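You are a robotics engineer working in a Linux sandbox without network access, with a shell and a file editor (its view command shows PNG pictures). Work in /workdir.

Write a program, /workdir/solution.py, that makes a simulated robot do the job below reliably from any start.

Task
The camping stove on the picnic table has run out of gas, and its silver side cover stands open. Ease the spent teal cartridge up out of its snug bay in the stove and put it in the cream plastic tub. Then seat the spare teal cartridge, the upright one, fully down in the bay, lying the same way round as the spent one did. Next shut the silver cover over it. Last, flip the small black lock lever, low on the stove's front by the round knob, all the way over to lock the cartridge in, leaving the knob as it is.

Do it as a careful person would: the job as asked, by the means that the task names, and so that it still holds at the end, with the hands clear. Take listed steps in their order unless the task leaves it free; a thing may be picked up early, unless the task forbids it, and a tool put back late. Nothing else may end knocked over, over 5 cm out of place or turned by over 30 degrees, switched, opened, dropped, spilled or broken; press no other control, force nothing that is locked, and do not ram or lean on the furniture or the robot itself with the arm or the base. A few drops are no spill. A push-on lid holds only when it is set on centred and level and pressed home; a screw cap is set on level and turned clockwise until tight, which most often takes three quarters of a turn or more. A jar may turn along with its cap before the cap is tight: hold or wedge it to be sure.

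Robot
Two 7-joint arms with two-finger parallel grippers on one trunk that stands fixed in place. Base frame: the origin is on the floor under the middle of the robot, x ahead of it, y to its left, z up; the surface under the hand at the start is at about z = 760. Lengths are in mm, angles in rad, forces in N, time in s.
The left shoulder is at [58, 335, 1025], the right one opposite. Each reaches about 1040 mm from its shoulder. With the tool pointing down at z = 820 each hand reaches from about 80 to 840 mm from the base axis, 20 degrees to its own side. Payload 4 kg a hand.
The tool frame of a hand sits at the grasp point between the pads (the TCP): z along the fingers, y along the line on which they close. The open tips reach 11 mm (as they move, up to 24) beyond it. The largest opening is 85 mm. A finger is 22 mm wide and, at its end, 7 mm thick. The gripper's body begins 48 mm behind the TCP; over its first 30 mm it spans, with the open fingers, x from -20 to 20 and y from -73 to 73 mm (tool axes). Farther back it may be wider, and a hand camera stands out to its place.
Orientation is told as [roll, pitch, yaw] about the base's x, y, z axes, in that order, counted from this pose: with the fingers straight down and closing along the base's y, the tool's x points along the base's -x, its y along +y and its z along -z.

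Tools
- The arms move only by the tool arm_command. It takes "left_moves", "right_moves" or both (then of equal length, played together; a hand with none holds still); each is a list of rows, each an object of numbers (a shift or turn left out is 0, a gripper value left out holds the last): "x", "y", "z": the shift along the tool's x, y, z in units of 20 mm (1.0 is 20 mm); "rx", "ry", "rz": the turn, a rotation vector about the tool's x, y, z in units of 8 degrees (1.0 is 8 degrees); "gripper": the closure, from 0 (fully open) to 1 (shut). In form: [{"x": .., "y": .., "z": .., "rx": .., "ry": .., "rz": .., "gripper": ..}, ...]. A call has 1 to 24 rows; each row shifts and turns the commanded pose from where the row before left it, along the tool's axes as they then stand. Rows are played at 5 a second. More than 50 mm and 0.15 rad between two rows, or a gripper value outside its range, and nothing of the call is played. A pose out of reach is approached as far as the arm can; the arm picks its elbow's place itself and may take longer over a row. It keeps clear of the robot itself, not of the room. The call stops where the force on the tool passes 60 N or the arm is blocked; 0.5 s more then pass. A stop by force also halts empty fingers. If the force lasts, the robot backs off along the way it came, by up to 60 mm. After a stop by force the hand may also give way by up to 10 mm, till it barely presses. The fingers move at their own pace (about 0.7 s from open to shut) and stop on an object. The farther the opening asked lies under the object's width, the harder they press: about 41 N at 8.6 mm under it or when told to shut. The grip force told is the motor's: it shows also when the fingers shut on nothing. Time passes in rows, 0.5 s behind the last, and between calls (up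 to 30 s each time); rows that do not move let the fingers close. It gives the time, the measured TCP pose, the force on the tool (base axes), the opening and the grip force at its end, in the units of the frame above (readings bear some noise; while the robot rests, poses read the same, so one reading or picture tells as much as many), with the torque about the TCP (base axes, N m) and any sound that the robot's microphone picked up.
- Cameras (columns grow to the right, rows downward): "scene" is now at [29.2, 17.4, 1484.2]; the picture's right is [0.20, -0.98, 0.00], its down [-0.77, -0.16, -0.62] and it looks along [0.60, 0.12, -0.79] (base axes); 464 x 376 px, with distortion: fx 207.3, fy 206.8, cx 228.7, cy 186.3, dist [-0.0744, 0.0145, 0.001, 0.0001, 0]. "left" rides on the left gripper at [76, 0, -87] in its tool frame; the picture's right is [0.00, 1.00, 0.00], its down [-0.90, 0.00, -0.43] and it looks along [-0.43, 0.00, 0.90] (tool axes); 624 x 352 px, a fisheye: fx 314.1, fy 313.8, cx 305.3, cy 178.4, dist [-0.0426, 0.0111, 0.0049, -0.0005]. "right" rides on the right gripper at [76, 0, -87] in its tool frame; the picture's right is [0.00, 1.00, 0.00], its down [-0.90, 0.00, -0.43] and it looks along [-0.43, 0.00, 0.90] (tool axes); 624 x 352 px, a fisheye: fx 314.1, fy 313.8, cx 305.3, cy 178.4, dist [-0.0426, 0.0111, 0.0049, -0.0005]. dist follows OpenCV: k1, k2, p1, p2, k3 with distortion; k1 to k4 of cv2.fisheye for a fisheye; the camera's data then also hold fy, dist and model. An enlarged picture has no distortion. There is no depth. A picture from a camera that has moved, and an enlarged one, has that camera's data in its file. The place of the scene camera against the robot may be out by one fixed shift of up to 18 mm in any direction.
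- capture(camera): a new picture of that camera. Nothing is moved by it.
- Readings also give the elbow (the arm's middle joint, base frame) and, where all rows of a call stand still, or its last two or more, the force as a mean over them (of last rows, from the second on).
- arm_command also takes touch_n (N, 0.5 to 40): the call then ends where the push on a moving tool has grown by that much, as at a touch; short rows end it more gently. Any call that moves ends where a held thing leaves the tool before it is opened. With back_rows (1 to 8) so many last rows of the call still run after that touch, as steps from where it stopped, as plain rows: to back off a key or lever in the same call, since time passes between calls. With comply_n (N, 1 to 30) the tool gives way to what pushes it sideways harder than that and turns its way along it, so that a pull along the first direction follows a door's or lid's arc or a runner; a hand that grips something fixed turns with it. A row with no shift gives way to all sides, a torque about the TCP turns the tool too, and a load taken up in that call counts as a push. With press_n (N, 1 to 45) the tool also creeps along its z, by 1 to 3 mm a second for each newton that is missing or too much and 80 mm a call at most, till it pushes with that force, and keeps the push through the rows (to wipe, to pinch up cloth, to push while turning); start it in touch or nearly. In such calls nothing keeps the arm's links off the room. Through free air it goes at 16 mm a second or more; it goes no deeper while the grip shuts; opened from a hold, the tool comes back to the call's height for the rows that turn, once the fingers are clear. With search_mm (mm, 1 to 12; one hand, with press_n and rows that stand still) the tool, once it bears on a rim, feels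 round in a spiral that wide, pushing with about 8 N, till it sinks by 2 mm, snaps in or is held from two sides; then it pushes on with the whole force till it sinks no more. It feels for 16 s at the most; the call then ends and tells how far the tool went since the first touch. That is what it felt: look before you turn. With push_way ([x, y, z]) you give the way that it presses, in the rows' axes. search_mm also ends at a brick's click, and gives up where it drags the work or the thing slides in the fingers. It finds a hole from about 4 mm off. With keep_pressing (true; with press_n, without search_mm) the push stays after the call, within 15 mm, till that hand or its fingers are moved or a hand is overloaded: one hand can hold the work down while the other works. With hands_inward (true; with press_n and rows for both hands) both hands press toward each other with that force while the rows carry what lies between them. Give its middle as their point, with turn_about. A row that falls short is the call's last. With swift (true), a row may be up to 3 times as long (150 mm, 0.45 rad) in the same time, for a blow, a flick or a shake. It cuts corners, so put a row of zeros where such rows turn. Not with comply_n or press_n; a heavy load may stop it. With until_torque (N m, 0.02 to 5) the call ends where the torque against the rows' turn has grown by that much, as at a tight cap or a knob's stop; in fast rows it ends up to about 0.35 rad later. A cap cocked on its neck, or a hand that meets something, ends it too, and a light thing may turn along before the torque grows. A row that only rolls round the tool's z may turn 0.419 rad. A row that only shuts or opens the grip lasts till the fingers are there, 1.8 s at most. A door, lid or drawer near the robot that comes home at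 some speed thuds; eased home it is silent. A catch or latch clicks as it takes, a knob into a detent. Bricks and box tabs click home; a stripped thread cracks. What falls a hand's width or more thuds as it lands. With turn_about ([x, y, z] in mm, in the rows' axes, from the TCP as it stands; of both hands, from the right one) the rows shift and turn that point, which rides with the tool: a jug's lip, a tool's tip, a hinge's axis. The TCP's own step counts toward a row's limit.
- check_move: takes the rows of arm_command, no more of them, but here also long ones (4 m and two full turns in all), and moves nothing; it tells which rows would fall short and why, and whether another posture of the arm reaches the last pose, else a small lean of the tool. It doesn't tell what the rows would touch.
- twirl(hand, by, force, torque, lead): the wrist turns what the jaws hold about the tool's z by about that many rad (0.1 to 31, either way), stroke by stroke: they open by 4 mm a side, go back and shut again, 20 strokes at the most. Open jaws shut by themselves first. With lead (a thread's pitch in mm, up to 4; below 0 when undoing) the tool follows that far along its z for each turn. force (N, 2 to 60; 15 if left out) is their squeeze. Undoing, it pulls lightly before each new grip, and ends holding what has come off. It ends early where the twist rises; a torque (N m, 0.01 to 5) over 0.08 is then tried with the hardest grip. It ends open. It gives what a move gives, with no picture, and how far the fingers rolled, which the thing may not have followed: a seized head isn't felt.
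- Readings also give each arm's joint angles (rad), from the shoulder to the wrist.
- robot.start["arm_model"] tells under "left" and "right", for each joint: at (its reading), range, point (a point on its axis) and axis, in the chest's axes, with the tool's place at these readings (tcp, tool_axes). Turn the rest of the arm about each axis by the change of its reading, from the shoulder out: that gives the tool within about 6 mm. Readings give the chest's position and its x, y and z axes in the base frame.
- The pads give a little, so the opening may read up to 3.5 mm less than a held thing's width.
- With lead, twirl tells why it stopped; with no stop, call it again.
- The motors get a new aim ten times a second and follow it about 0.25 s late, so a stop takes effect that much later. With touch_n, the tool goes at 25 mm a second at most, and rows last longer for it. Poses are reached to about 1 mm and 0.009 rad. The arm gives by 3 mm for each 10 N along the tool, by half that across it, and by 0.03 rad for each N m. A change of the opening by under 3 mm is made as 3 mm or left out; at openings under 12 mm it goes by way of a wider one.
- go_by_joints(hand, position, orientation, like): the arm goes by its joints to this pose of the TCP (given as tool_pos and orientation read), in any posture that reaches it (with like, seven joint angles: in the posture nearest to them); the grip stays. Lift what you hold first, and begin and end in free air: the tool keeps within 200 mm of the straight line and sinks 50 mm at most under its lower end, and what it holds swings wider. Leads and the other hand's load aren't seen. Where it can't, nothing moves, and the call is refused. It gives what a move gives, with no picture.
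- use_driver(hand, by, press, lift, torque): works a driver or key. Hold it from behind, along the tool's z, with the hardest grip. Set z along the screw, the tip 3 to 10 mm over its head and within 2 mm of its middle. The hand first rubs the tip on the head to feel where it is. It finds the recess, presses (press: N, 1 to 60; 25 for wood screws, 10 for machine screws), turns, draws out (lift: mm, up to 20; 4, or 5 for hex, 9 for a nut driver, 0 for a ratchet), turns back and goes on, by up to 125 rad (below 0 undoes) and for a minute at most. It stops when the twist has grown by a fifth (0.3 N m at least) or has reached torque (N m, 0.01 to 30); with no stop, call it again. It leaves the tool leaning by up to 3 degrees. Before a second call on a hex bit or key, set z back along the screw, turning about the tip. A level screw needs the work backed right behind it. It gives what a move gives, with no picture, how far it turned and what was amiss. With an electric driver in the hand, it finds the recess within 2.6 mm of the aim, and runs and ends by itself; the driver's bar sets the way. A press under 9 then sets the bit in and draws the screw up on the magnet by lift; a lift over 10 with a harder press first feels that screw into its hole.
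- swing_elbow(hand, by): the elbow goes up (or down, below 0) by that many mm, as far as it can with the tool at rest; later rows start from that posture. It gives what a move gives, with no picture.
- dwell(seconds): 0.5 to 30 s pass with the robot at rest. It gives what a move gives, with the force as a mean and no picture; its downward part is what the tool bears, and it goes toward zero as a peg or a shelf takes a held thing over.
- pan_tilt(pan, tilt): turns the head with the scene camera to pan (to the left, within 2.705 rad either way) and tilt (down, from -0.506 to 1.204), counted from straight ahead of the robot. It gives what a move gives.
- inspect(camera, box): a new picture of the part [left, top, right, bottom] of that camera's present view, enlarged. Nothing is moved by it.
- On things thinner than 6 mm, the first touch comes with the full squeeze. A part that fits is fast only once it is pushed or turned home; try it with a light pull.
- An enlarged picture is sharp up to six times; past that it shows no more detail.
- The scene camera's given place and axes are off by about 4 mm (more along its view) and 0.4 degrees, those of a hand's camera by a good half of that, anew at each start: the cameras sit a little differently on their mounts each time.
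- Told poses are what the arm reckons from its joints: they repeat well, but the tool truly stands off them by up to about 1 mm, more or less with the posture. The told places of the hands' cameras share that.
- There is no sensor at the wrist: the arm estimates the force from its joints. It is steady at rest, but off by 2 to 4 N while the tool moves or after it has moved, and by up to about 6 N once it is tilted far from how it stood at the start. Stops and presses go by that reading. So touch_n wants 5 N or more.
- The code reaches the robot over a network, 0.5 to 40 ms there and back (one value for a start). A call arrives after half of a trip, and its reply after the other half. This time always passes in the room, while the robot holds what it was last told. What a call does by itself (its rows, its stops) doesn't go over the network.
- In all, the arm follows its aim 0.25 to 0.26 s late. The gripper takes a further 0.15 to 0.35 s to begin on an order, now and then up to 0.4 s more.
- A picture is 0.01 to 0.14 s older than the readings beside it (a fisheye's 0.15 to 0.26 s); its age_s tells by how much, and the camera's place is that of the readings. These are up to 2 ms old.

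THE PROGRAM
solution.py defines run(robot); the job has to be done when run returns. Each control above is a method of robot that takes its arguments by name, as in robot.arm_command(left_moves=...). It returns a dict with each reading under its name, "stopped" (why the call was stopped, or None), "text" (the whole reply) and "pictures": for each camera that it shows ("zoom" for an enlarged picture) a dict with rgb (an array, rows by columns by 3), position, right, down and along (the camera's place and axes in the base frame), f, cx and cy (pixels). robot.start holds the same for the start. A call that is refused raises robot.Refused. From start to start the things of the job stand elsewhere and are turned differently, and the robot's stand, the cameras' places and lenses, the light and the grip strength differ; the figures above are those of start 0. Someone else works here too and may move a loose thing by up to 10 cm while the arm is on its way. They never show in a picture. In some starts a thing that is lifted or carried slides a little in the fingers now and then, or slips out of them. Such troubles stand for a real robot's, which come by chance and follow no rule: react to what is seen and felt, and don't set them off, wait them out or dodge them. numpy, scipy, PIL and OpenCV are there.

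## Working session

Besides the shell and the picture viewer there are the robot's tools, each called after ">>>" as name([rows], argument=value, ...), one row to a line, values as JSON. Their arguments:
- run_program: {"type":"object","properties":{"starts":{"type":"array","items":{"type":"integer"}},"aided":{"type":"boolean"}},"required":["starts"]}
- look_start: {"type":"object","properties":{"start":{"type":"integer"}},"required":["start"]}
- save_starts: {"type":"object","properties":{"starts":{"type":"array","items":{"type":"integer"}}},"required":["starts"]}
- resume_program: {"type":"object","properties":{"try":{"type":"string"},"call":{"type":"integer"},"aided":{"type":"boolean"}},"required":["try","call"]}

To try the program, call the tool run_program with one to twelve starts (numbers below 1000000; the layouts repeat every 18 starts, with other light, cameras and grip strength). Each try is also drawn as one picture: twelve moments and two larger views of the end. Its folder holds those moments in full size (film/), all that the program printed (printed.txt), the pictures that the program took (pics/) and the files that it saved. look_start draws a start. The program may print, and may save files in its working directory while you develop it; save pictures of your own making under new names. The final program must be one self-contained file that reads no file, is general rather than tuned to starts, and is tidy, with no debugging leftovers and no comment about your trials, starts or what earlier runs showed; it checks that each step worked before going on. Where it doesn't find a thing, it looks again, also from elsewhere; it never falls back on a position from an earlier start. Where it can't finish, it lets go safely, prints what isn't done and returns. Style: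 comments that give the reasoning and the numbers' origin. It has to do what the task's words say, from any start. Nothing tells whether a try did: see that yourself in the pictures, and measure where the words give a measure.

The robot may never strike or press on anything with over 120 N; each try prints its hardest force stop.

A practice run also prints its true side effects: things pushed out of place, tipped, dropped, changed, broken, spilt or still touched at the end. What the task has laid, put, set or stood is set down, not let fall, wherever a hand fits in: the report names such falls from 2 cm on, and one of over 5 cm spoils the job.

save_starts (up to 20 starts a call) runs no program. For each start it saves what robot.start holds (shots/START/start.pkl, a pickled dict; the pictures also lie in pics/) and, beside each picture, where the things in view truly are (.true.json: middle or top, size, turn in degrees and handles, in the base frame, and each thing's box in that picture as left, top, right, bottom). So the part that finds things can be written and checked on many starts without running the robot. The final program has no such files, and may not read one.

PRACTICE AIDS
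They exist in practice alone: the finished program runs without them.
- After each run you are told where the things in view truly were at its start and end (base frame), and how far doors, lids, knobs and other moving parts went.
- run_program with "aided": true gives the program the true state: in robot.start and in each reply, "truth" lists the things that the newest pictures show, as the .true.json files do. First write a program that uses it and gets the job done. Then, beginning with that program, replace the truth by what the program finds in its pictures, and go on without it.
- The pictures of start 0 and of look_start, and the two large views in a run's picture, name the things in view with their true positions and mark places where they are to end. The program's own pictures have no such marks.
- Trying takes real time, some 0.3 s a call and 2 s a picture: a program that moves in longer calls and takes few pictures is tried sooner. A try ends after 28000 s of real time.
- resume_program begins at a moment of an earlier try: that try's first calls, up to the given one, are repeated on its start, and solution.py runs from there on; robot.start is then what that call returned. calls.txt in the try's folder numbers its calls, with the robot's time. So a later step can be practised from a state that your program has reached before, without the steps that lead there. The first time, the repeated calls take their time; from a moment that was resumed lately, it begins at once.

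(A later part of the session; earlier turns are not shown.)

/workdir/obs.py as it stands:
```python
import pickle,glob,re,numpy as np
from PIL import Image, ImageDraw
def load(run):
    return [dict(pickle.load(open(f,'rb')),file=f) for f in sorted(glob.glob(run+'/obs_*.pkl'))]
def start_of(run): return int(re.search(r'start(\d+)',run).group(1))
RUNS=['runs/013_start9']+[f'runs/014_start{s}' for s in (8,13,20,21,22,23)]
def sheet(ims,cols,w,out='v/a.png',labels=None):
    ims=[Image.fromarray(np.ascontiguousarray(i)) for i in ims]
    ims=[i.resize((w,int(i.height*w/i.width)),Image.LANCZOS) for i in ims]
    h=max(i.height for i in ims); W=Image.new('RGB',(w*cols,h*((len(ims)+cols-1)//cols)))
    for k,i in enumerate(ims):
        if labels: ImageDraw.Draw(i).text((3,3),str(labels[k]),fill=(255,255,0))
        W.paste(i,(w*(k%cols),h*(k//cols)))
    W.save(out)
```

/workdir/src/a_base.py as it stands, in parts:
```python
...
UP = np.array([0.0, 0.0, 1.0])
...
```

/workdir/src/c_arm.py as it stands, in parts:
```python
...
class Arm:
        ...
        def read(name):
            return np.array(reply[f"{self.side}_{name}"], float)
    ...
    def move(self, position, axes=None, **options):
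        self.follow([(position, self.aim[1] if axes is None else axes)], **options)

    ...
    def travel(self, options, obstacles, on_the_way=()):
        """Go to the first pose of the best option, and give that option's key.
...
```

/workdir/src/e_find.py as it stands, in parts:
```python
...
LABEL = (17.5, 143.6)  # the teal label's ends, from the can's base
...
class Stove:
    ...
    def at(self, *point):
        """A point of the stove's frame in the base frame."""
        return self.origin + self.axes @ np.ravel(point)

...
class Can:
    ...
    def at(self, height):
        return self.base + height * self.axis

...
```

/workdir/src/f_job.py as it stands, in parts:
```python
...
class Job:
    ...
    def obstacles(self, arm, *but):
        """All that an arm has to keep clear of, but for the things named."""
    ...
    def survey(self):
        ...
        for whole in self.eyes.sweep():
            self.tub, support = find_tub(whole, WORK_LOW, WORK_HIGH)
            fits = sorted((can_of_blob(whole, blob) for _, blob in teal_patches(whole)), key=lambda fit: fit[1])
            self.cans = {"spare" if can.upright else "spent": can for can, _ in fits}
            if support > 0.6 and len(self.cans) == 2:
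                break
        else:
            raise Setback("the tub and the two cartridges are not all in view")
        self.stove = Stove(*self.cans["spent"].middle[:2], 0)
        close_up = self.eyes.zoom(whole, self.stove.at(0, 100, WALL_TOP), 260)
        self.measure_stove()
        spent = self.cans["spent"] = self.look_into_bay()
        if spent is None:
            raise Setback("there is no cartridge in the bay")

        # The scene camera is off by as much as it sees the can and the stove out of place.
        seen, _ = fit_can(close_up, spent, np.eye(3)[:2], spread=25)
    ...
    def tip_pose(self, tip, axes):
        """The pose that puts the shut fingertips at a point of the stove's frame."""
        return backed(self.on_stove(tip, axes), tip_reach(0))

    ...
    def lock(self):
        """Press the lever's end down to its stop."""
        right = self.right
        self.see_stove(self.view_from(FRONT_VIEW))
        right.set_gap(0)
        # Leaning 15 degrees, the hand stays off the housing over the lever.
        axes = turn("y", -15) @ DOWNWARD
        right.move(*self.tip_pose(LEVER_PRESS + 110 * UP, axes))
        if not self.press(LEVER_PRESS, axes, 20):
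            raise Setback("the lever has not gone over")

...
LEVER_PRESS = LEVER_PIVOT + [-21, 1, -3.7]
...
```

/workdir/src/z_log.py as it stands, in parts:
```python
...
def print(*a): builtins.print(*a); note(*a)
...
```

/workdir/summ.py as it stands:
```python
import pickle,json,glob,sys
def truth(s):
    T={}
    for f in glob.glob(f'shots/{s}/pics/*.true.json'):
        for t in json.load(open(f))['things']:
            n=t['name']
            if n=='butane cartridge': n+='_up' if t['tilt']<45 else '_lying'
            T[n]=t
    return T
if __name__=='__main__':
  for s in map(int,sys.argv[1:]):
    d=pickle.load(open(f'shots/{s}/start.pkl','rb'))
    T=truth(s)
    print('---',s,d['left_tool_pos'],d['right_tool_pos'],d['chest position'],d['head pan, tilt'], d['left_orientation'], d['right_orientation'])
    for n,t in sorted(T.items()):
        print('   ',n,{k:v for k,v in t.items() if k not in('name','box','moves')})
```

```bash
        raise Setback(f"the {self.side} arm finds no free way")


'''
open(p,'w').write(s)
E
cat > build.sh <<'E'
#!/bin/bash
# build.sh [dev]: dev keeps note() lines and adds the logger
cd /workdir
python3 - "$1" <<'P'
import sys,re
s='\n\n\n'.join(open(f'src/{n}.py').read().strip('\n') for n in ('a_base','b_kin','c_arm','d_view','e_find','f_job'))+'\n'
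if sys.argv[1]=='dev': s+=open('src/z_log.py').read()
else: s=''.join(l for l in s.splitlines(True) if not l.lstrip().startswith('note('))
open('solution.py','w').write(s); compile(s,'solution.py','exec')
P
E
chmod +x build.sh; ./build.sh dev
cat > t_reach.py <<'E'
src=open('solution.py').read().split('# ---- development')[0]; exec(src); note=lambda *a:0
import pickle,time,rect
from summ import truth
np.set_printoptions(precision=2,suppress=True,linewidth=160)
class Fake:
    Refused=KeyError
def fake_swing(self,corners):
    self.n=len(corners); self.joints=corners[-1]; p,_,t=self.chain.forward(self.joints[None]); self.position,self.axes=p[0,7],t[0]
Arm.swing=fake_swing
def goto(arm,pose):
    q,ok=arm.chain.solve(arm.joints[None],*pose); q,ok=arm.chain.solve(q,*pose); fake_swing(arm,q); return f'{arm.chain.slack(q)[0]:.1f}'+('' if ok[0] else '!')
def tr(arm,opt,ob,way=()):
    try: k=arm.travel(opt,ob,way); return k,f'{k}/{arm.chain.slack(arm.joints[None])[0]:.1f}/{arm.n} '
    except Setback: return list(opt)[0],'NONE '
for s in range(18):
    rb=Fake(); rb.start=pickle.load(open(f'shots/{s}/start.pkl','rb')); T=truth(s); o=rect.bay(s); t0=time.time()
    J=Job(rb); L,R=J.left,J.right; J.park(L,R); J.stove=Stove(*o[:2],0); J.tub=np.array(T['mixing tub']['centre'])*[1,1,0]; J.pot=o+[268,221,0]; J.surveyed=True
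    J.cans=dict(spent=Can(o+[88,-5,809],[-1,0,0]),spare=Can(np.array(T['butane cartridge_up']['centre'])-91*UP,UP))
    out=f'{s:2d} '
    for v in (FRONT_VIEW,BACK_VIEW): out+=tr(R,{0:[J.on_stove(*v)]},J.obstacles(R))[1]
    ax=turn('x',-5)@FACING; out+=goto(R,(o+[0,-3,830],ax))
    lifted=J.cans['spent'].moved(45*UP); opt=J.grasp_options(lifted,TUB_GRIPS[0],50)
    k,m=tr(L,opt,J.obstacles(L,'spent','arm')+[R.body(45*UP)],[R.body(),J.cans['spent'].obstacle()]); out+=' HO '+m
    goto(L,opt[k][1]); L.held=TUB_GRIPS[0]; goto(R,(o+[0,-3,975],ax))
    out+=tr(R,{0:[J.on_stove(*SIDE_VIEW)]},J.obstacles(R,'spent')+[lifted.obstacle()])[1]; goto(L,(L.position+110*UP,L.axes))
    opt={a:[J.upright_pose(J.tub,z,a) for z in (935,764)] for a in range(-180,180,15)}
    k,m=tr(L,opt,J.obstacles(L,'spent','tub'),J.obstacles(L,'spent')); out+='TUB '+m
    goto(L,backed(opt[k][1],90)); L.held=None; J.cans['spent']=Can(J.tub+764*UP,UP); J.park(L,R)
    opt=J.grasp_options(J.cans['spare'],BAY_GRIPS[0],170); k,m=tr(L,opt,J.obstacles(L,'spare'),[J.cans['spare'].obstacle()]); out+='SP '+m
    goto(L,(opt[k][1][0]+110*UP,opt[k][1][1])); L.held=BAY_GRIPS[0]
    out+=tr(R,{0:[J.on_stove(*SIDE_VIEW)]},J.obstacles(R,'spare'))[1]
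    out+='LAY '+tr(L,{0:[J.laying_pose(120),J.laying_pose(0)]},J.obstacles(L,'spare','stove'),J.stove.obstacles())[1]
    L.held=None; J.cans['spare']=Can(o+[88,-5,809],[-1,0,0]); J.park(L)
    out+=tr(R,{0:[J.on_stove(*BACK_VIEW)]},J.obstacles(R))[1]+'COV '+goto(R,J.tip_pose(HINGE+[0,-100,45],FACING))+' '+goto(R,J.tip_pose(COVER_PRESS,FACING))+' '
    out+=tr(R,{0:[J.on_stove(*FRONT_VIEW)]},J.obstacles(R))[1]+'LEV '+goto(R,J.tip_pose(LEVER_PRESS,turn('y',-15)@DOWNWARD))
    print(out,f'{time.time()-t0:.0f}s')
E
python3 t_reach.py
```

```text
 0 0/0.7/1 0/0.5/1 1.0 HO 0/0.8/2 0/0.5/1 TUB -75/0.5/2 SP -60/0.6/1 0/0.5/1 LAY 0/0.9/2 0/0.5/1 COV 1.0 0.9 0/0.7/1 LEV 0.6 2s
 1 0/0.6/1 0/0.7/1 0.9 HO 0/1.0/2 0/0.6/1 TUB -75/0.6/2 SP -60/0.9/1 0/0.7/1 LAY 0/1.0/2 0/0.7/1 COV 0.8 0.9 0/0.6/1 LEV 0.2 2s
 2 0/0.7/1 0/0.7/1 0.9 HO 0/1.1/2 0/0.7/1 TUB -75/0.6/2 SP -75/0.6/1 0/0.6/1 LAY 0/0.9/2 0/0.7/1 COV 0.8 0.9 0/0.7/1 LEV 0.2 2s
 3 0/0.8/1 0/0.8/1 0.7 HO 0/1.0/2 0/0.8/1 TUB -75/0.5/2 SP -75/0.7/1 0/0.7/1 LAY 0/0.7/2 0/0.8/1 COV 0.6 0.7 0/0.5/1 LEV 0.0 2s
 4 0/0.5/1 0/0.6/1 1.1 HO 0/1.0/2 0/0.6/1 TUB -75/0.6/2 SP -60/0.9/1 0/0.7/1 LAY 0/1.0/2 0/0.6/1 COV 0.9 1.0 0/0.6/1 LEV 0.4 2s
 5 0/0.6/1 0/0.7/1 0.9 HO 0/0.9/2 0/0.6/1 TUB -90/0.5/2 SP -60/0.9/1 0/0.7/1 LAY 0/0.8/2 0/0.7/1 COV 0.8 0.9 0/0.7/1 LEV 0.3 2s
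 6 0/0.6/1 0/0.7/1 0.9 HO 0/0.9/2 0/0.6/1 TUB -90/0.6/2 SP -60/0.8/1 0/0.7/1 LAY 0/1.0/3 0/0.7/1 COV 0.8 0.9 0/0.7/1 LEV 0.3 2s
 7 0/0.7/1 0/0.6/1 1.1 HO 0/0.7/2 0/0.6/1 TUB -90/0.6/2 SP -60/0.7/1 0/0.6/1 LAY 0/0.9/3 0/0.6/1 COV 0.8 0.9 0/0.5/1 LEV 0.4 2s
 8 0/0.7/1 0/0.5/1 0.9 HO 0/0.4/3 0/0.7/1 TUB 105/0.6/2 SP -45/0.9/1 0/0.7/1 LAY 0/0.6/3 0/0.5/1 COV 0.8 0.9 0/0.7/1 LEV 0.7 4s
 9 0/0.6/1 0/0.6/1 1.1 HO 0/1.1/2 0/0.5/1 TUB -60/0.6/2 SP -30/0.6/1 0/0.5/1 LAY 0/0.7/2 0/0.6/1 COV 1.0 1.0 0/0.6/1 LEV 0.3 2s
10 0/0.6/1 0/0.6/1 1.0 HO 0/0.5/2 0/0.6/1 TUB -75/0.5/2 SP -60/0.7/1 0/0.6/1 LAY 0/0.8/3 0/0.6/1 COV 0.7 0.9 0/0.6/1 LEV 0.5 2s
11 0/0.7/1 0/0.5/1 1.0 HO 0/0.8/2 0/0.5/1 TUB -60/0.8/2 SP -60/0.6/1 0/0.5/1 LAY 0/0.9/2 0/0.5/1 COV 1.0 0.9 0/0.7/1 LEV 0.6 2s
12 0/0.7/1 0/0.6/1 1.0 HO 0/0.6/3 0/0.6/1 TUB 90/0.7/2 SP -60/0.5/1 0/0.6/1 LAY 0/0.9/3 0/0.5/1 COV 0.9 0.9 0/0.6/1 LEV 0.6 3s
13 0/0.5/1 0/0.6/1 1.0 HO 0/1.1/2 0/0.6/1 TUB -90/0.8/2 SP -60/0.7/1 0/0.7/1 LAY 0/1.0/2 0/0.6/1 COV 0.9 1.0 0/0.7/1 LEV 0.3 2s
14 0/0.6/1 0/0.5/1 0.9 HO 0/0.5/3 0/0.7/1 TUB -60/0.5/2 SP -45/1.0/1 0/0.7/1 LAY 0/0.8/2 0/0.5/1 COV 0.9 0.9 0/0.6/1 LEV 0.7 2s
15 0/0.7/1 0/0.6/1 1.0 HO 0/0.8/2 0/0.5/1 TUB -90/0.5/2 SP -60/0.8/1 0/0.5/1 LAY 0/0.9/3 0/0.6/1 COV 0.8 0.9 0/0.7/1 LEV 0.4 2s
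16 0/0.6/1 0/0.5/1 0.9 HO 0/0.7/2 0/0.9/1 TUB -75/0.7/2 SP -60/0.7/1 0/0.9/1 LAY 0/1.0/2 0/0.5/1 COV 1.0 0.9 0/0.6/1 LEV 0.7 2s
17 0/0.7/1 0/0.6/1 1.0 HO 0/0.8/2 0/0.5/1 TUB -75/0.5/2 SP -60/0.9/1 0/0.5/1 LAY 0/0.9/2 0/0.6/1 COV 0.8 0.9 0/0.7/1 LEV 0.4 2s
```

```bash
cd /workdir && python3 - <<'E'
p='src/f_job.py'; s=open(p).read()
s=s.replace('''        right.move(*self.tip_pose(LEVER_PRESS + 110 * UP, axes))
''','''        right.travel({0: [self.tip_pose(LEVER_PRESS + rise * UP, axes) for rise in (110, 0)]},
                     self.obstacles(right, "stove"), self.stove.obstacles())
''')
open(p,'w').write(s)
E
./build.sh dev
```

```text
(no output)
```

>>> run_program(starts=[24], aided=true)

```text
start 24: the program ran to its end; ended at 69 s after 51 calls; force stops 0; side effects: none; picture: runs/015_start24/film.png
truly, at the start (base frame, mm): butane cartridge middle [504.0, -127.0, 809.0], turned -90.0 degrees; mixing tub middle [433.0, 353.0, 823.0], turned 52.0 degrees; butane cartridge middle [702.0, 325.0, 851.0], turned 94.0 degrees; cartridge bay top [507.0, -122.0, 776.0], turned -90.0 degrees; cartridge cover middle [508.0, -211.0, 847.0], turned to 115.0 degrees (shut 0.0, open 115.0); cartridge lock lever middle [339.0, -83.0, 802.0], turned to 0.0 degrees (shut 0.0, open 50.0); stove knob middle [344.0, -129.0, 816.0], turned to 0.0 degrees (shut 0.0, open 160.0); cartridge clamp middle [622.0, -122.0, 816.0], slid to 0.0 (shut 0.0, open 43.0); butane stove middle [493.0, -2.0, 807.0], turned -90.0 degrees
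truly, at the end (base frame, mm): butane cartridge middle [504.0, -127.0, 809.0], turned -90.0 degrees; mixing tub middle [433.0, 353.0, 823.0], turned 52.0 degrees; butane cartridge middle [702.0, 325.0, 851.0], turned 94.0 degrees; cartridge bay top [507.0, -122.0, 776.0], turned -90.0 degrees; cartridge cover middle [508.0, -211.0, 847.0], turned to 115.0 degrees (shut 0.0, open 115.0); cartridge lock lever middle [339.0, -83.0, 802.0], turned to 0.0 degrees (shut 0.0, open 50.0)
truly, parts that move: cartridge cover turns from 0 (shut) to 115 (open) degrees: 115 at the start, 115 to 115 on the way, 115 at the end; cartridge lock lever turns from 0 (shut) to 50 (open) degrees: 0 at the start, 0 to 0 on the way, 0 at the end; stove knob turns from 0 (shut) to 160 (open) degrees: 0 at the start, 0 to 0 on the way, 0 at the end; cartridge clamp slides from 0 (shut) to 43 (open) mm: 0 at the start, 0 to 0 on the way, 0 at the end
Setback: the stove is not in view.
Setback: the stove is not in view.
Setback: the stove is not in view.
Setback: the stove is not in view.
Setback: the stove is not in view.
Setback: the stove is not in view.
Setback: the stove is not in view.
Not done: find the things; put the spent cartridge in the tub; seat the spare cartridge; shut the cover; flip the lock lever.
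```

```bash
cd /workdir && head -16 runs/015_start24/log.txt | cut -c1-170; python3 - <<'E'
import obs
O=obs.load('runs/015_start24')
obs.sheet([o['pic']['rgb'] for o in O[:3]],3,500)
E
```

```text
  #1 3.2 go_ l 329.5 620.7 1149.8 o 0 0 90 F 0.6 -0.6 1.0 gap 85.3 0
  #     TRUE car[504, -127, 809] y-90 t90 tub[433, 353, 823] y52 t0 car[702, 325, 851] y94 t0 sto[493, -2, 807] y-90 t0
  #2 6.7 go_ r 329.8 -620.3 1150.2 o 0 0 -90 F -0.1 -0.4 1.2 gap 85.3 0
  #4 capture scene
  #5 inspect scene
  #6 11.2 go_ r 493.8 -129.8 1009.3 o 0 0 0 F 0.0 0.3 1.4 gap 85.3 0
  #8 capture right
stove [-37.33   8.83  -0.29] 0.24
Setback: the stove is not in view.
  #9 15.7 go_ r 329.8 -619.7 1150.5 o 0 0 -90 F -0.4 -1.2 1.0 gap 85.3 0
  #11 capture scene
  #12 inspect scene
  #13 20.1 go_ r 493.4 -129.6 1010.4 o 0 0 0 F 1.3 -0.3 1.3 gap 85.3 0
  #15 capture right
stove [-37.     8.45  -0.22] 0.26
Setback: the stove is not in view.
```

View /workdir/v/a.png

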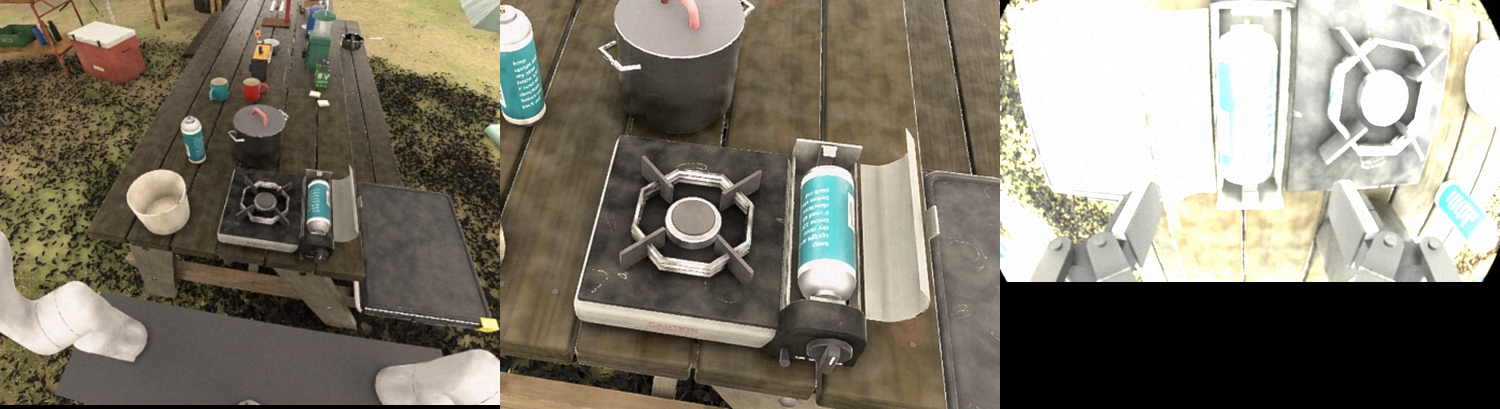

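```bash
cd /workdir && ls runs/015_start24/pics | head -30 | tr '\n' ' '; python3 - <<'E'
import obs,pickle,numpy as np,glob
from PIL import Image
O=obs.load('runs/015_start24')
print([(int(o['pic']['rgb'].mean()),round(float((o['pic']['rgb'].min(2)>250).mean()),2)) for o in O if o['camera']=='right'])
for r in obs.RUNS:
    print(r,[(o['camera'][0],int(o['pic']['rgb'].mean()),round(float((o['pic']['rgb'].min(2)>250).mean()),2)) for o in obs.load(r)[4:]])
for s in range(18):
    d=pickle.load(open(f'shots/{s}/start.pkl','rb'))['pictures']
    print(s,[(k[0],int(p['rgb'].mean()),round(float((p['rgb'].min(2)>250).mean()),2)) for k,p in d.items()],end='; ')
E
```

```text
000_left.json 000_left.png 000_right.json 000_right.png 000_scene.json 000_scene.png 005_scene.json 005_scene.png 006_zoom.json 006_zoom.png 009_right.json 009_right.png 013_scene.json 013_scene.png 014_zoom.json 014_zoom.png 017_right.json 017_right.png 021_scene.json 021_scene.png 022_zoom.json 022_zoom.png 025_right.json 025_right.png 029_scene.json 029_scene.png 030_zoom.json 030_zoom.png 033_right.json 033_right.png [(225, 0.42), (226, 0.43), (228, 0.45), (234, 0.52), (226, 0.43), (228, 0.45), (227, 0.43)]
runs/013_start9 [('r', 117, 0.0), ('r', 109, 0.0), ('r', 103, 0.0), ('l', 98, 0.01), ('l', 83, 0.0)]
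runs/014_start8 [('r', 110, 0.02), ('r', 111, 0.01), ('r', 110, 0.03), ('l', 89, 0.0), ('l', 87, 0.0)]
runs/014_start13 [('r', 118, 0.0), ('r', 117, 0.0), ('r', 100, 0.0), ('l', 98, 0.0), ('l', 94, 0.0)]
runs/014_start20 [('r', 106, 0.01), ('r', 101, 0.0), ('r', 98, 0.01), ('l', 79, 0.0), ('l', 71, 0.0)]
runs/014_start21 [('r', 134, 0.02), ('r', 126, 0.01), ('r', 120, 0.03), ('l', 94, 0.01), ('l', 91, 0.0)]
runs/014_start22 [('r', 137, 0.03), ('r', 121, 0.01), ('r', 127, 0.04), ('l', 97, 0.01), ('l', 104, 0.04)]
runs/014_start23 [('r', 138, 0.05), ('r', 138, 0.04), ('r', 116, 0.04), ('l', 88, 0.0), ('l', 80, 0.0)]
0 [('s', 78, 0.0), ('r', 98, 0.0), ('l', 88, 0.0)]; 1 [('s', 86, 0.0), ('r', 82, 0.0), ('l', 93, 0.0)]; 2 [('s', 106, 0.04), ('r', 90, 0.0), ('l', 108, 0.03)]; 3 [('s', 103, 0.0), ('r', 129, 0.02), ('l', 110, 0.02)]; 4 [('s', 81, 0.0), ('r', 106, 0.02), ('l', 91, 0.0)]; 5 [('s', 105, 0.0), ('r', 114, 0.01), ('l', 117, 0.02)]; 6 [('s', 108, 0.0), ('r', 125, 0.03), ('l', 115, 0.0)]; 7 [('s', 106, 0.01), ('r', 126, 0.01), ('l', 115, 0.0)]; 8 [('s', 98, 0.0), ('r', 98, 0.01), ('l', 102, 0.01)]; 9 [('s', 97, 0.0), ('r', 114, 0.01), ('l', 100, 0.01)]; 10 [('s', 89, 0.0), ('r', 93, 0.0), ('l', 103, 0.0)]; 11 [('s', 109, 0.02), ('r', 102, 0.01), ('l', 105, 0.0)]; 12 [('s', 94, 0.0), ('r', 120, 0.0), ('l', 112, 0.01)]; 13 [('s', 96, 0.01), ('r', 107, 0.0), ('l', 112, 0.02)]; 14 [('s', 90, 0.0), ('r', 101, 0.01), ('l', 108, 0.01)]; 15 [('s', 96, 0.01), ('r', 69, 0.0), ('l', 93, 0.0)]; 16 [('s', 87, 0.0), ('r', 84, 0.0), ('l', 98, 0.0)]; 17 [('s', 126, 0.07), ('r', 123, 0.04), ('l', 123, 0.04)]; 
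```

>>> save_starts(starts=[24,25,26,27,28,29,30,31,32,33,34,35,36,37,38,39,40,41,42,43])

```text
shots/24: start.pkl, pics/000_scene.true.json, pics/000_right.true.json, pics/000_left.true.json
shots/25: start.pkl, pics/000_scene.true.json, pics/000_right.true.json, pics/000_left.true.json
shots/26: start.pkl, pics/000_scene.true.json, pics/000_right.true.json, pics/000_left.true.json
shots/27: start.pkl, pics/000_scene.true.json, pics/000_right.true.json, pics/000_left.true.json
shots/28: start.pkl, pics/000_scene.true.json, pics/000_right.true.json, pics/000_left.true.json
shots/29: start.pkl, pics/000_scene.true.json, pics/000_right.true.json, pics/000_left.true.json
shots/30: start.pkl, pics/000_scene.true.json, pics/000_right.true.json, pics/000_left.true.json
shots/31: start.pkl, pics/000_scene.true.json, pics/000_right.true.json, pics/000_left.true.json
shots/32: start.pkl, pics/000_scene.true.json, pics/000_right.true.json, pics/000_left.true.json
shots/33: start.pkl, pics/000_scene.true.json, pics/000_right.true.json, pics/000_left.true.json
shots/34: start.pkl, pics/000_scene.true.json, pics/000_right.true.json, pics/000_left.true.json
shots/35: start.pkl, pics/000_scene.true.json, pics/000_right.true.json, pics/000_left.true.json
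shots/36: start.pkl, pics/000_scene.true.json, pics/000_right.true.json, pics/000_left.true.json
shots/37: start.pkl, pics/000_scene.true.json, pics/000_right.true.json, pics/000_left.true.json
shots/38: start.pkl, pics/000_scene.true.json, pics/000_right.true.json, pics/000_left.true.json
shots/39: start.pkl, pics/000_scene.true.json, pics/000_right.true.json, pics/000_left.true.json
shots/40: start.pkl, pics/000_scene.true.json, pics/000_right.true.json, pics/000_left.true.json
shots/41: start.pkl, pics/000_scene.true.json, pics/000_right.true.json, pics/000_left.true.json
shots/42: start.pkl, pics/000_scene.true.json, pics/000_right.true.json, pics/000_left.true.json
shots/43: start.pkl, pics/000_scene.true.json, pics/000_right.true.json, pics/000_left.true.json
```

```bash
cd /workdir && python3 - <<'E'
import obs,pickle,numpy as np,glob
ims=[];lab=[]
for s in range(24,44):
    d=pickle.load(open(f'shots/{s}/start.pkl','rb'))['pictures']
    print(s,[(k[0],int(p['rgb'].mean()),round(float((p['rgb'].min(2)>250).mean()),2)) for k,p in d.items()],end='; ')
d=pickle.load(open(f'shots/24/start.pkl','rb'))['pictures']
d6=pickle.load(open(f'shots/6/start.pkl','rb'))['pictures']
O=[o for o in obs.load('runs/015_start24') if o['camera']=='right']
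print({k:v for k,v in O[0]['pic'].items() if k!='rgb'})
obs.sheet([d['right']['rgb'],d['left']['rgb'],d6['right']['rgb'],O[3]['pic']['rgb']],2,624)
E
```

```text
24 [('s', 96, 0.0), ('r', 221, 0.33), ('l', 113, 0.0)]; 25 [('s', 85, 0.0), ('r', 88, 0.0), ('l', 94, 0.0)]; 26 [('s', 109, 0.01), ('r', 96, 0.0), ('l', 121, 0.03)]; 27 [('s', 91, 0.0), ('r', 107, 0.0), ('l', 85, 0.0)]; 28 [('s', 95, 0.01), ('r', 105, 0.0), ('l', 103, 0.0)]; 29 [('s', 92, 0.0), ('r', 96, 0.01), ('l', 101, 0.0)]; 30 [('s', 93, 0.0), ('r', 103, 0.01), ('l', 122, 0.04)]; 31 [('s', 95, 0.0), ('r', 85, 0.0), ('l', 113, 0.03)]; 32 [('s', 93, 0.0), ('r', 77, 0.0), ('l', 103, 0.01)]; 33 [('s', 85, 0.0), ('r', 102, 0.0), ('l', 100, 0.01)]; 34 [('s', 82, 0.0), ('r', 107, 0.0), ('l', 132, 0.06)]; 35 [('s', 96, 0.0), ('r', 117, 0.0), ('l', 119, 0.03)]; 36 [('s', 92, 0.0), ('r', 90, 0.0), ('l', 99, 0.01)]; 37 [('s', 80, 0.0), ('r', 81, 0.0), ('l', 88, 0.0)]; 38 [('s', 86, 0.0), ('r', 93, 0.0), ('l', 93, 0.0)]; 39 [('s', 105, 0.0), ('r', 113, 0.0), ('l', 122, 0.03)]; 40 [('s', 94, 0.0), ('r', 97, 0.0), ('l', 109, 0.01)]; 41 [('s', 100, 0.01), ('r', 121, 0.02), ('l', 112, 0.01)]; 42 [('s', 74, 0.0), ('r', 97, 0.0), ('l', 92, 0.0)]; 43 [('s', 98, 0.01), ('r', 95, 0.0), ('l', 118, 0.03)]; {'position': array([ 418.1, -130. , 1097.5]), 'right': array([0.0012, 1.    , 0.0011]), 'down': array([ 0.9026, -0.0016,  0.4305]), 'along': array([ 4.305e-01,  4.000e-04, -9.026e-01]), 'f': 314.1, 'cx': 305.3, 'cy': 178.4, 'fy': 313.8, 'dist': array([-0.0426,  0.0111,  0.0049, -0.0005]), 'model': 'fisheye', 'age_s': 0.221}
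```

View /workdir/v/a.png

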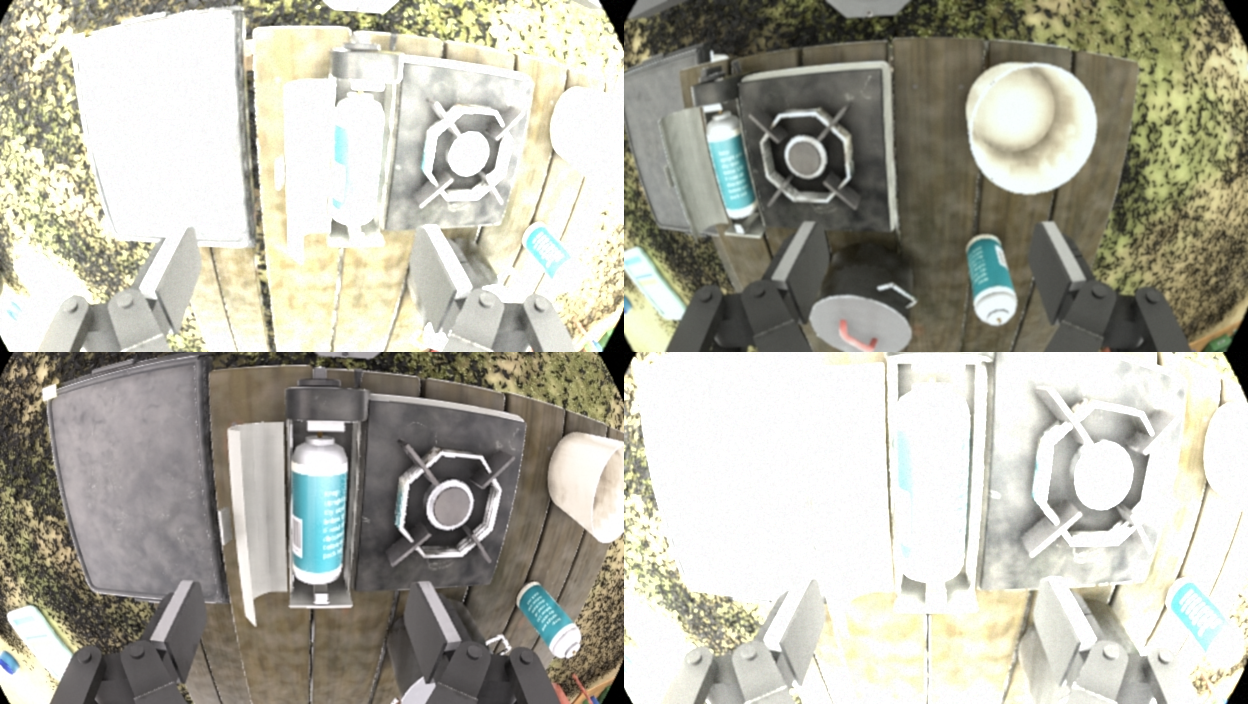

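```bash
cd /workdir && python3 - <<'E'
p='src/f_job.py'; s=open(p).read()
s=s.replace('''Stove(*self.cans["spent"].middle[:2], 0)''','''Stove(*self.cans["spent"].at(sum(LABEL) / 2)[:2], 0)''')
open(p,'w').write(s)
E
./build.sh dev
```

```text
(no output)
```

>>> run_program(starts=[25], aided=true)

```text
start 25: the program ran to its end; ended at 193 s after 137 calls; force stops 0; side effects: cartridge is still touched; picture: runs/017_start25/film.png
truly, at the start (base frame, mm): butane cartridge middle [504.0, -53.0, 809.0], turned -90.0 degrees; mixing tub middle [458.0, 379.0, 823.0], turned 123.0 degrees; butane cartridge middle [720.0, 418.0, 851.0], turned -70.0 degrees; cartridge bay top [507.0, -48.0, 776.0], turned -90.0 degrees; cartridge cover middle [508.0, -137.0, 847.0], turned to 115.0 degrees (shut 0.0, open 115.0); cartridge lock lever middle [339.0, -9.0, 802.0], turned to 0.0 degrees (shut 0.0, open 50.0); stove knob middle [344.0, -55.0, 816.0], turned to 0.0 degrees (shut 0.0, open 160.0); butane stove middle [493.0, 72.0, 807.0], turned -90.0 degrees; cartridge clamp middle [622.0, -48.0, 816.0], slid to 0.0 (shut 0.0, open 43.0)
truly, at the end (base frame, mm): butane cartridge middle [455.0, 381.0, 855.0], turned -27.0 degrees; mixing tub middle [458.0, 379.0, 823.0], turned 123.0 degrees; butane cartridge middle [314.0, 629.0, 1127.0], turned -45.0 degrees; cartridge bay top [507.0, -48.0, 776.0], turned -90.0 degrees; cartridge cover middle [508.0, -137.0, 847.0], turned to 115.0 degrees (shut 0.0, open 115.0); cartridge lock lever middle [339.0, -9.0, 802.0], turned to 0.1 degrees (shut 0.0, open 50.0)
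truly, parts that move: cartridge cover turns from 0 (shut) to 115 (open) degrees: 115 at the start, 115 to 115 on the way, 115 at the end; cartridge lock lever turns from 0 (shut) to 50 (open) degrees: 0 at the start, 0 to 0.1 on the way, 0.1 at the end; stove knob turns from 0 (shut) to 160 (open) degrees: 0 at the start, 0 to 0 on the way, 0 at the end; cartridge clamp slides from 0 (shut) to 43 (open) mm: 0 at the start, 0 to 0.1 on the way, 0.1 at the end
Setback: the left hand met something before it was round the cartridge.
Setback: the right arm was stopped: stopped in row 1 (right hand): the held thing left the tool; the commanded pose is now the measured one.
Setback: the stove is not in view.
Setback: the stove is not in view.
Setback: the stove is not in view.
Setback: the stove is not in view.
Setback: the stove is not in view.
Setback: the stove is not in view.
Setback: the stove is not in view.
Not done: seat the spare cartridge; shut the cover; flip the lock lever.
```

```bash
cd /workdir && sed -n 8,150p runs/017_start25/log.txt | grep -v "capture\|inspect" | sed 's/stops so far[^N]*N//; s/the force on the tool changed.*/TOUCH/' | cut -c1-150 | head -110
```

```text
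stove [-10.72  13.56  -0.26] 0.92
  #9 14.3 go_ r 479.4 -154.8 1059.2 o -5 -11 -37 F -1.1 1.0 0.0 gap 85.2 0
  #10 21.3 go_ r 532.4 -47.6 1010.0 o 0 0 180 F -1.4 0.7 -0.9 gap 85.2 0
stove [-4.09  1.42 -0.44] 0.86
  #13 23.2 go_ r 532.1 -47.3 1010.1 o 0 0 -180 F -1.8 0.2 -0.4 gap 85.2 0
stove [0.68 0.04 0.12] 0.91
bay [ 87.56  -5.11 809.  ] 0.86
tub [458.77 378.55   0.  ] 1.0
  #16 25.4 go_ r 532.1 -47.5 1010.1 o 0 0 -180 F -1.8 0.1 -0.3 gap 85.2 0
stove [ 0.05 -0.06  0.  ] 0.9
bay [ 87.6   -5.09 809.  ] 0.86
located spent [504.02 -52.73 809.  ] [-1. -0.  0.]
  #19 28.0 arm r 507.4 -50.7 873.6 o 5 0 180 F -0.3 1.4 1.7 gap 85.2 0
  #20 29.9 arm r 508.0 -51.1 839.5 o 5 0 180 F 0.6 0.3 1.5 gap 85.2 0
  #21 31.0 arm r 507.9 -51.1 839.4 o 5 0 180 F 0.5 0.3 1.3 gap 69.2 0
  #22 33.4 arm r 508.8 -49.9 830.9 o 5 0 -180 F -0.3 0.5 4.9 gap 67.6 0  TOUCH
  #     TRUE car[504, -52, 809] y-90 t90 in r[-5, 0, 22]
pinch 0 [1.78 0.93 1.24]
  #23 34.1 arm r 508.0 -50.8 830.6 o 5 0 -180 F 0.3 0.8 1.4 gap 69.5 0
  #24 35.8 arm r 508.0 -49.9 831.9 o 5 0 180 F -0.1 1.2 2.4 gap 64.0 24
  #25 40.7 go_ l 316.6 324.3 963.9 o 54 -19 -5 F -1.0 1.2 2.6 gap 85.2 0
  # go_by_joints REFUSED it found no way there; nothing moved
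  # go_by_joints REFUSED it found no way there; nothing moved
  # go_by_joints REFUSED it found no way there; nothing moved
  # go_by_joints REFUSED it found no way there; nothing moved
  #26 42.5 go_ l 320.7 247.9 918.9 o 35 -26 11 F -2.1 0.5 0.6 gap 85.2 0
  # go_by_joints REFUSED it found no way there; nothing moved
  #27 45.7 go_ l 407.2 49.4 984.2 o 39 -45 -46 F 0.8 -0.2 2.3 gap 85.2 0
  #28 47.7 go_ l 440.8 -39.8 900.9 o -18 -34 10 F -0.2 -0.2 -0.5 gap 85.2 0
  #29 50.2 arm r 508.2 -50.2 876.9 o 5 0 180 F -0.3 1.8 -4.4 gap 64.0 24
  #     TRUE car[504, -53, 853] y-90 t90 in r[-4, 1, 24]
  #30 52.9 arm l 465.4 -49.8 868.3 o -18 -34 10 F -0.7 -1.6 2.5 gap 85.2 0  TOUCH
  #     TRUE car[507, -55, 850] y-91 t89 in r[-4, 0, 24]
  #31 54.4 arm l 419.2 -31.3 931.6 o -18 -34 10 F 0.1 -2.4 2.0 gap 85.2 0
  #     TRUE car[507, -55, 851] y-91 t89 in r[-4, 1, 23]
  #32 56.7 arm r 510.3 -52.0 832.2 o 5 -1 180 F -1.4 2.9 4.8 gap 64.0 24
  #     TRUE car[506, -54, 809] y-90 t90 in r[-4, 0, 23]
  #33 58.5 arm r 510.6 -51.8 833.0 o 5 0 180 F 1.0 0.1 0.8 gap 80.3 0
Setback: the left hand met something before it was round the cartridge.
  #34 60.0 arm l 374.9 -14.9 995.8 o -18 -34 10 F 1.0 -1.9 1.1 gap 85.2 0
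  #35 61.5 arm r 511.7 -45.9 909.1 o 5 0 180 F 1.1 1.0 0.5 gap 80.3 0
  #36 62.4 arm r 511.7 -46.0 909.0 o 5 0 180 F 0.5 1.0 0.7 gap 85.2 0
  #37 65.1 go_ l 465.6 401.4 1024.6 o -6 -25 102 F -0.6 -1.1 1.2 gap 85.2 0
  #38 67.8 go_ l 330.2 620.0 1150.3 o 0 0 180 F -0.9 -0.7 0.8 gap 85.2 0
  #39 69.4 go_ r 532.6 -48.0 1010.8 o 0 0 -180 F -0.2 0.8 0.0 gap 85.2 0
stove [-0.46  0.23 -0.03] 0.9
bay [ 90.22  -6.17 809.  ] 0.87
located spent [506.18 -53.57 809.  ] [-1.  0.  0.]
  #42 71.8 arm r 508.0 -50.1 873.7 o 5 0 180 F -1.0 -0.1 0.8 gap 85.2 0
  #43 73.8 arm r 508.6 -50.6 838.4 o 5 0 180 F 0.5 1.1 1.9 gap 85.2 0
  #44 74.9 arm r 508.8 -50.5 839.4 o 5 0 180 F 0.3 1.1 0.8 gap 69.2 0
  #45 77.1 arm r 508.7 -48.6 831.7 o 4 0 180 F 2.0 1.0 4.5 gap 64.0 11  TOUCH
  #     TRUE car[506, -51, 809] y-90 t90 in r[-3, 1, 23]
pinch 0 [-0.48  2.    2.04]
  #46 77.8 arm r 508.6 -50.9 830.6 o 5 0 180 F 0.9 0.0 1.4 gap 69.5 0  the held thing left the tool; the commanded pose is now the measured 
Setback: the right arm was stopped: stopped in row 1 (right hand): the held thing left the tool; the commanded pose is now the measured one.
  #47 79.3 arm r 509.0 -44.1 910.5 o 5 0 -180 F -0.2 2.1 -0.3 gap 69.5 0
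  #48 80.4 arm r 509.0 -44.1 910.5 o 5 0 -180 F -0.1 1.7 0.0 gap 85.2 0
  #49 81.8 go_ r 532.5 -47.7 1009.7 o 0 0 180 F -1.0 -0.6 -1.4 gap 85.2 0
stove [0.56 0.12 0.03] 0.89
bay [ 90.06  -2.98 809.  ] 0.85
located spent [506.58 -50.27 809.  ] [-1. -0.  0.]
  #52 84.3 arm r 509.6 -50.3 874.9 o 5 0 -180 F 0.1 -0.6 0.6 gap 85.2 0
  #53 86.2 arm r 509.7 -50.6 839.6 o 5 0 -180 F -0.9 0.3 0.7 gap 85.2 0
  #54 87.3 arm r 509.6 -50.1 839.7 o 5 0 -180 F 0.1 1.8 -0.1 gap 69.2 0
  #55 89.4 arm r 509.4 -50.3 830.4 o 5 0 -180 F -2.1 -0.3 4.2 gap 69.2 0  TOUCH
pinch 0 [-0.18  0.18  0.74]
  #56 90.2 arm r 509.3 -49.9 830.4 o 5 0 -180 F -0.6 1.2 0.4 gap 69.2 0
  #57 91.8 arm r 509.4 -49.3 831.7 o 5 0 180 F -2.0 1.4 0.9 gap 64.0 24
  #     TRUE car[507, -52, 809] y-90 t90 in r[-2, 1, 23]
  #58 96.7 go_ l 370.7 65.6 987.0 o -1 -41 13 F 0.2 -0.1 2.2 gap 85.2 0
  # go_by_joints REFUSED it found no way there; nothing moved
  # go_by_joints REFUSED it found no way there; nothing moved
  # go_by_joints REFUSED it found no way there; nothing moved
  # go_by_joints REFUSED it found no way there; nothing moved
  # go_by_joints REFUSED it found no way there; nothing moved
  #59 99.3 go_ l 440.9 -39.7 901.2 o -18 -34 10 F 0.1 1.1 1.9 gap 85.2 0
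  #60 101.8 arm r 506.7 -49.5 876.9 o 5 0 180 F 0.3 0.7 -5.4 gap 64.0 24
  #     TRUE car[504, -52, 853] y-90 t90 in r[-3, 0, 24]
  #61 105.1 arm l 465.7 -51.4 864.5 o -19 -35 11 F -1.1 0.0 1.2 gap 85.2 0  TOUCH
  #62 106.9 arm l 465.8 -51.5 864.9 o -19 -35 11 F -0.8 1.8 1.8 gap 65.7 24
  #     TRUE car[507, -56, 850] y-90 t89 in l[-24, 0, 37] in r[-3, 1, 24]
  #63 108.2 arm r 510.4 -52.7 873.6 o 5 -1 180 F -0.1 0.3 -0.5 gap 80.3 0
  #     TRUE car[507, -56, 845] y-93 t82 in l[-21, 1, 41]
  #64 109.8 arm r 512.1 -52.4 974.1 o 5 -1 180 F 0.0 0.7 -1.2 gap 80.3 0
  #65 110.9 arm r 512.1 -52.3 974.0 o 5 -1 180 F 0.1 0.9 -1.3 gap 85.2 0
  #66 114.4 go_ r 532.5 -197.0 1010.0 o -45 0 -180 F -0.3 1.5 -0.8 gap 85.2 0
  #67 115.5 arm l 465.6 -51.3 889.6 o -19 -35 10 F 0.8 0.3 -2.7 gap 65.3 24
  #     TRUE car[505, -58, 864] y-97 t73 in l[-16, 1, 45]
  #68 116.8 arm l 465.6 -51.1 975.7 o -19 -35 10 F -0.2 0.1 -2.8 gap 65.3 23
  #     TRUE car[504, -59, 947] y-100 t68 in l[-13, 0, 47]
  #69 120.1 go_ l 502.9 55.4 1112.9 o -34 1 39 F -0.2 0.5 -0.5 gap 65.3 23
  #     TRUE car[529, 43, 1074] y-75 t44 in l[-14, 0, 47]
  #70 122.7 go_ l 458.4 387.4 1060.8 o -1 55 89 F -1.4 -2.4 -1.8 gap 65.3 23
  #     TRUE car[458, 356, 1023] y-26 t23 in l[-13, 1, 47]
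grip [-11.41   0.    49.03] 57.9 0.85 was [-23.76   0.    26.63]
tub [458.18 378.41   0.  ] 0.93
  #74 125.3 arm l 458.8 394.7 1044.0 o 0 32 90 F 0.7 -0.2 -2.5 gap 65.3 23
  #     TRUE car[458, 381, 997] y-27 t1 in l[-13, 1, 47]
  #75 131.9 arm l 457.6 393.5 902.3 o 0 32 90 F -0.1 -0.2 -2.3 gap 65.3 24  TOUCH
  #     TRUE car[457, 380, 855] y-27 t1 in l[-14, 0, 47]
floor [457.13 377.12 763.69] [-0.1 -0.2 -2.3]
  #76 132.6 arm l 457.2 394.4 903.5 o 0 32 90 F -0.3 0.7 -3.3 gap 65.3 24
  #     TRUE car[456, 381, 857] y-27 t1 in l[-13, 1, 46]
  #77 133.7 arm l 457.5 394.1 904.0 o 0 32 90 F -0.3 0.4 0.8 gap 84.8 0
  #     TRUE car[455, 381, 855] y-27 t0
  #78 135.4 arm l 457.5 441.7 980.6 o 0 32 90 F -0.4 -0.9 -0.4 gap 84.8 0
  #79 138.0 go_ l 329.6 620.0 1150.3 o 0 0 120 F -0.2 1.7 0.9 gap 84.8 0
  #80 141.3 go_ r 329.8 -620.1 1150.6 o 0 0 150 F 0.8 1.2 -0.9 gap 85.2 0
tub [458.59 378.61   0.  ] 1.0
```

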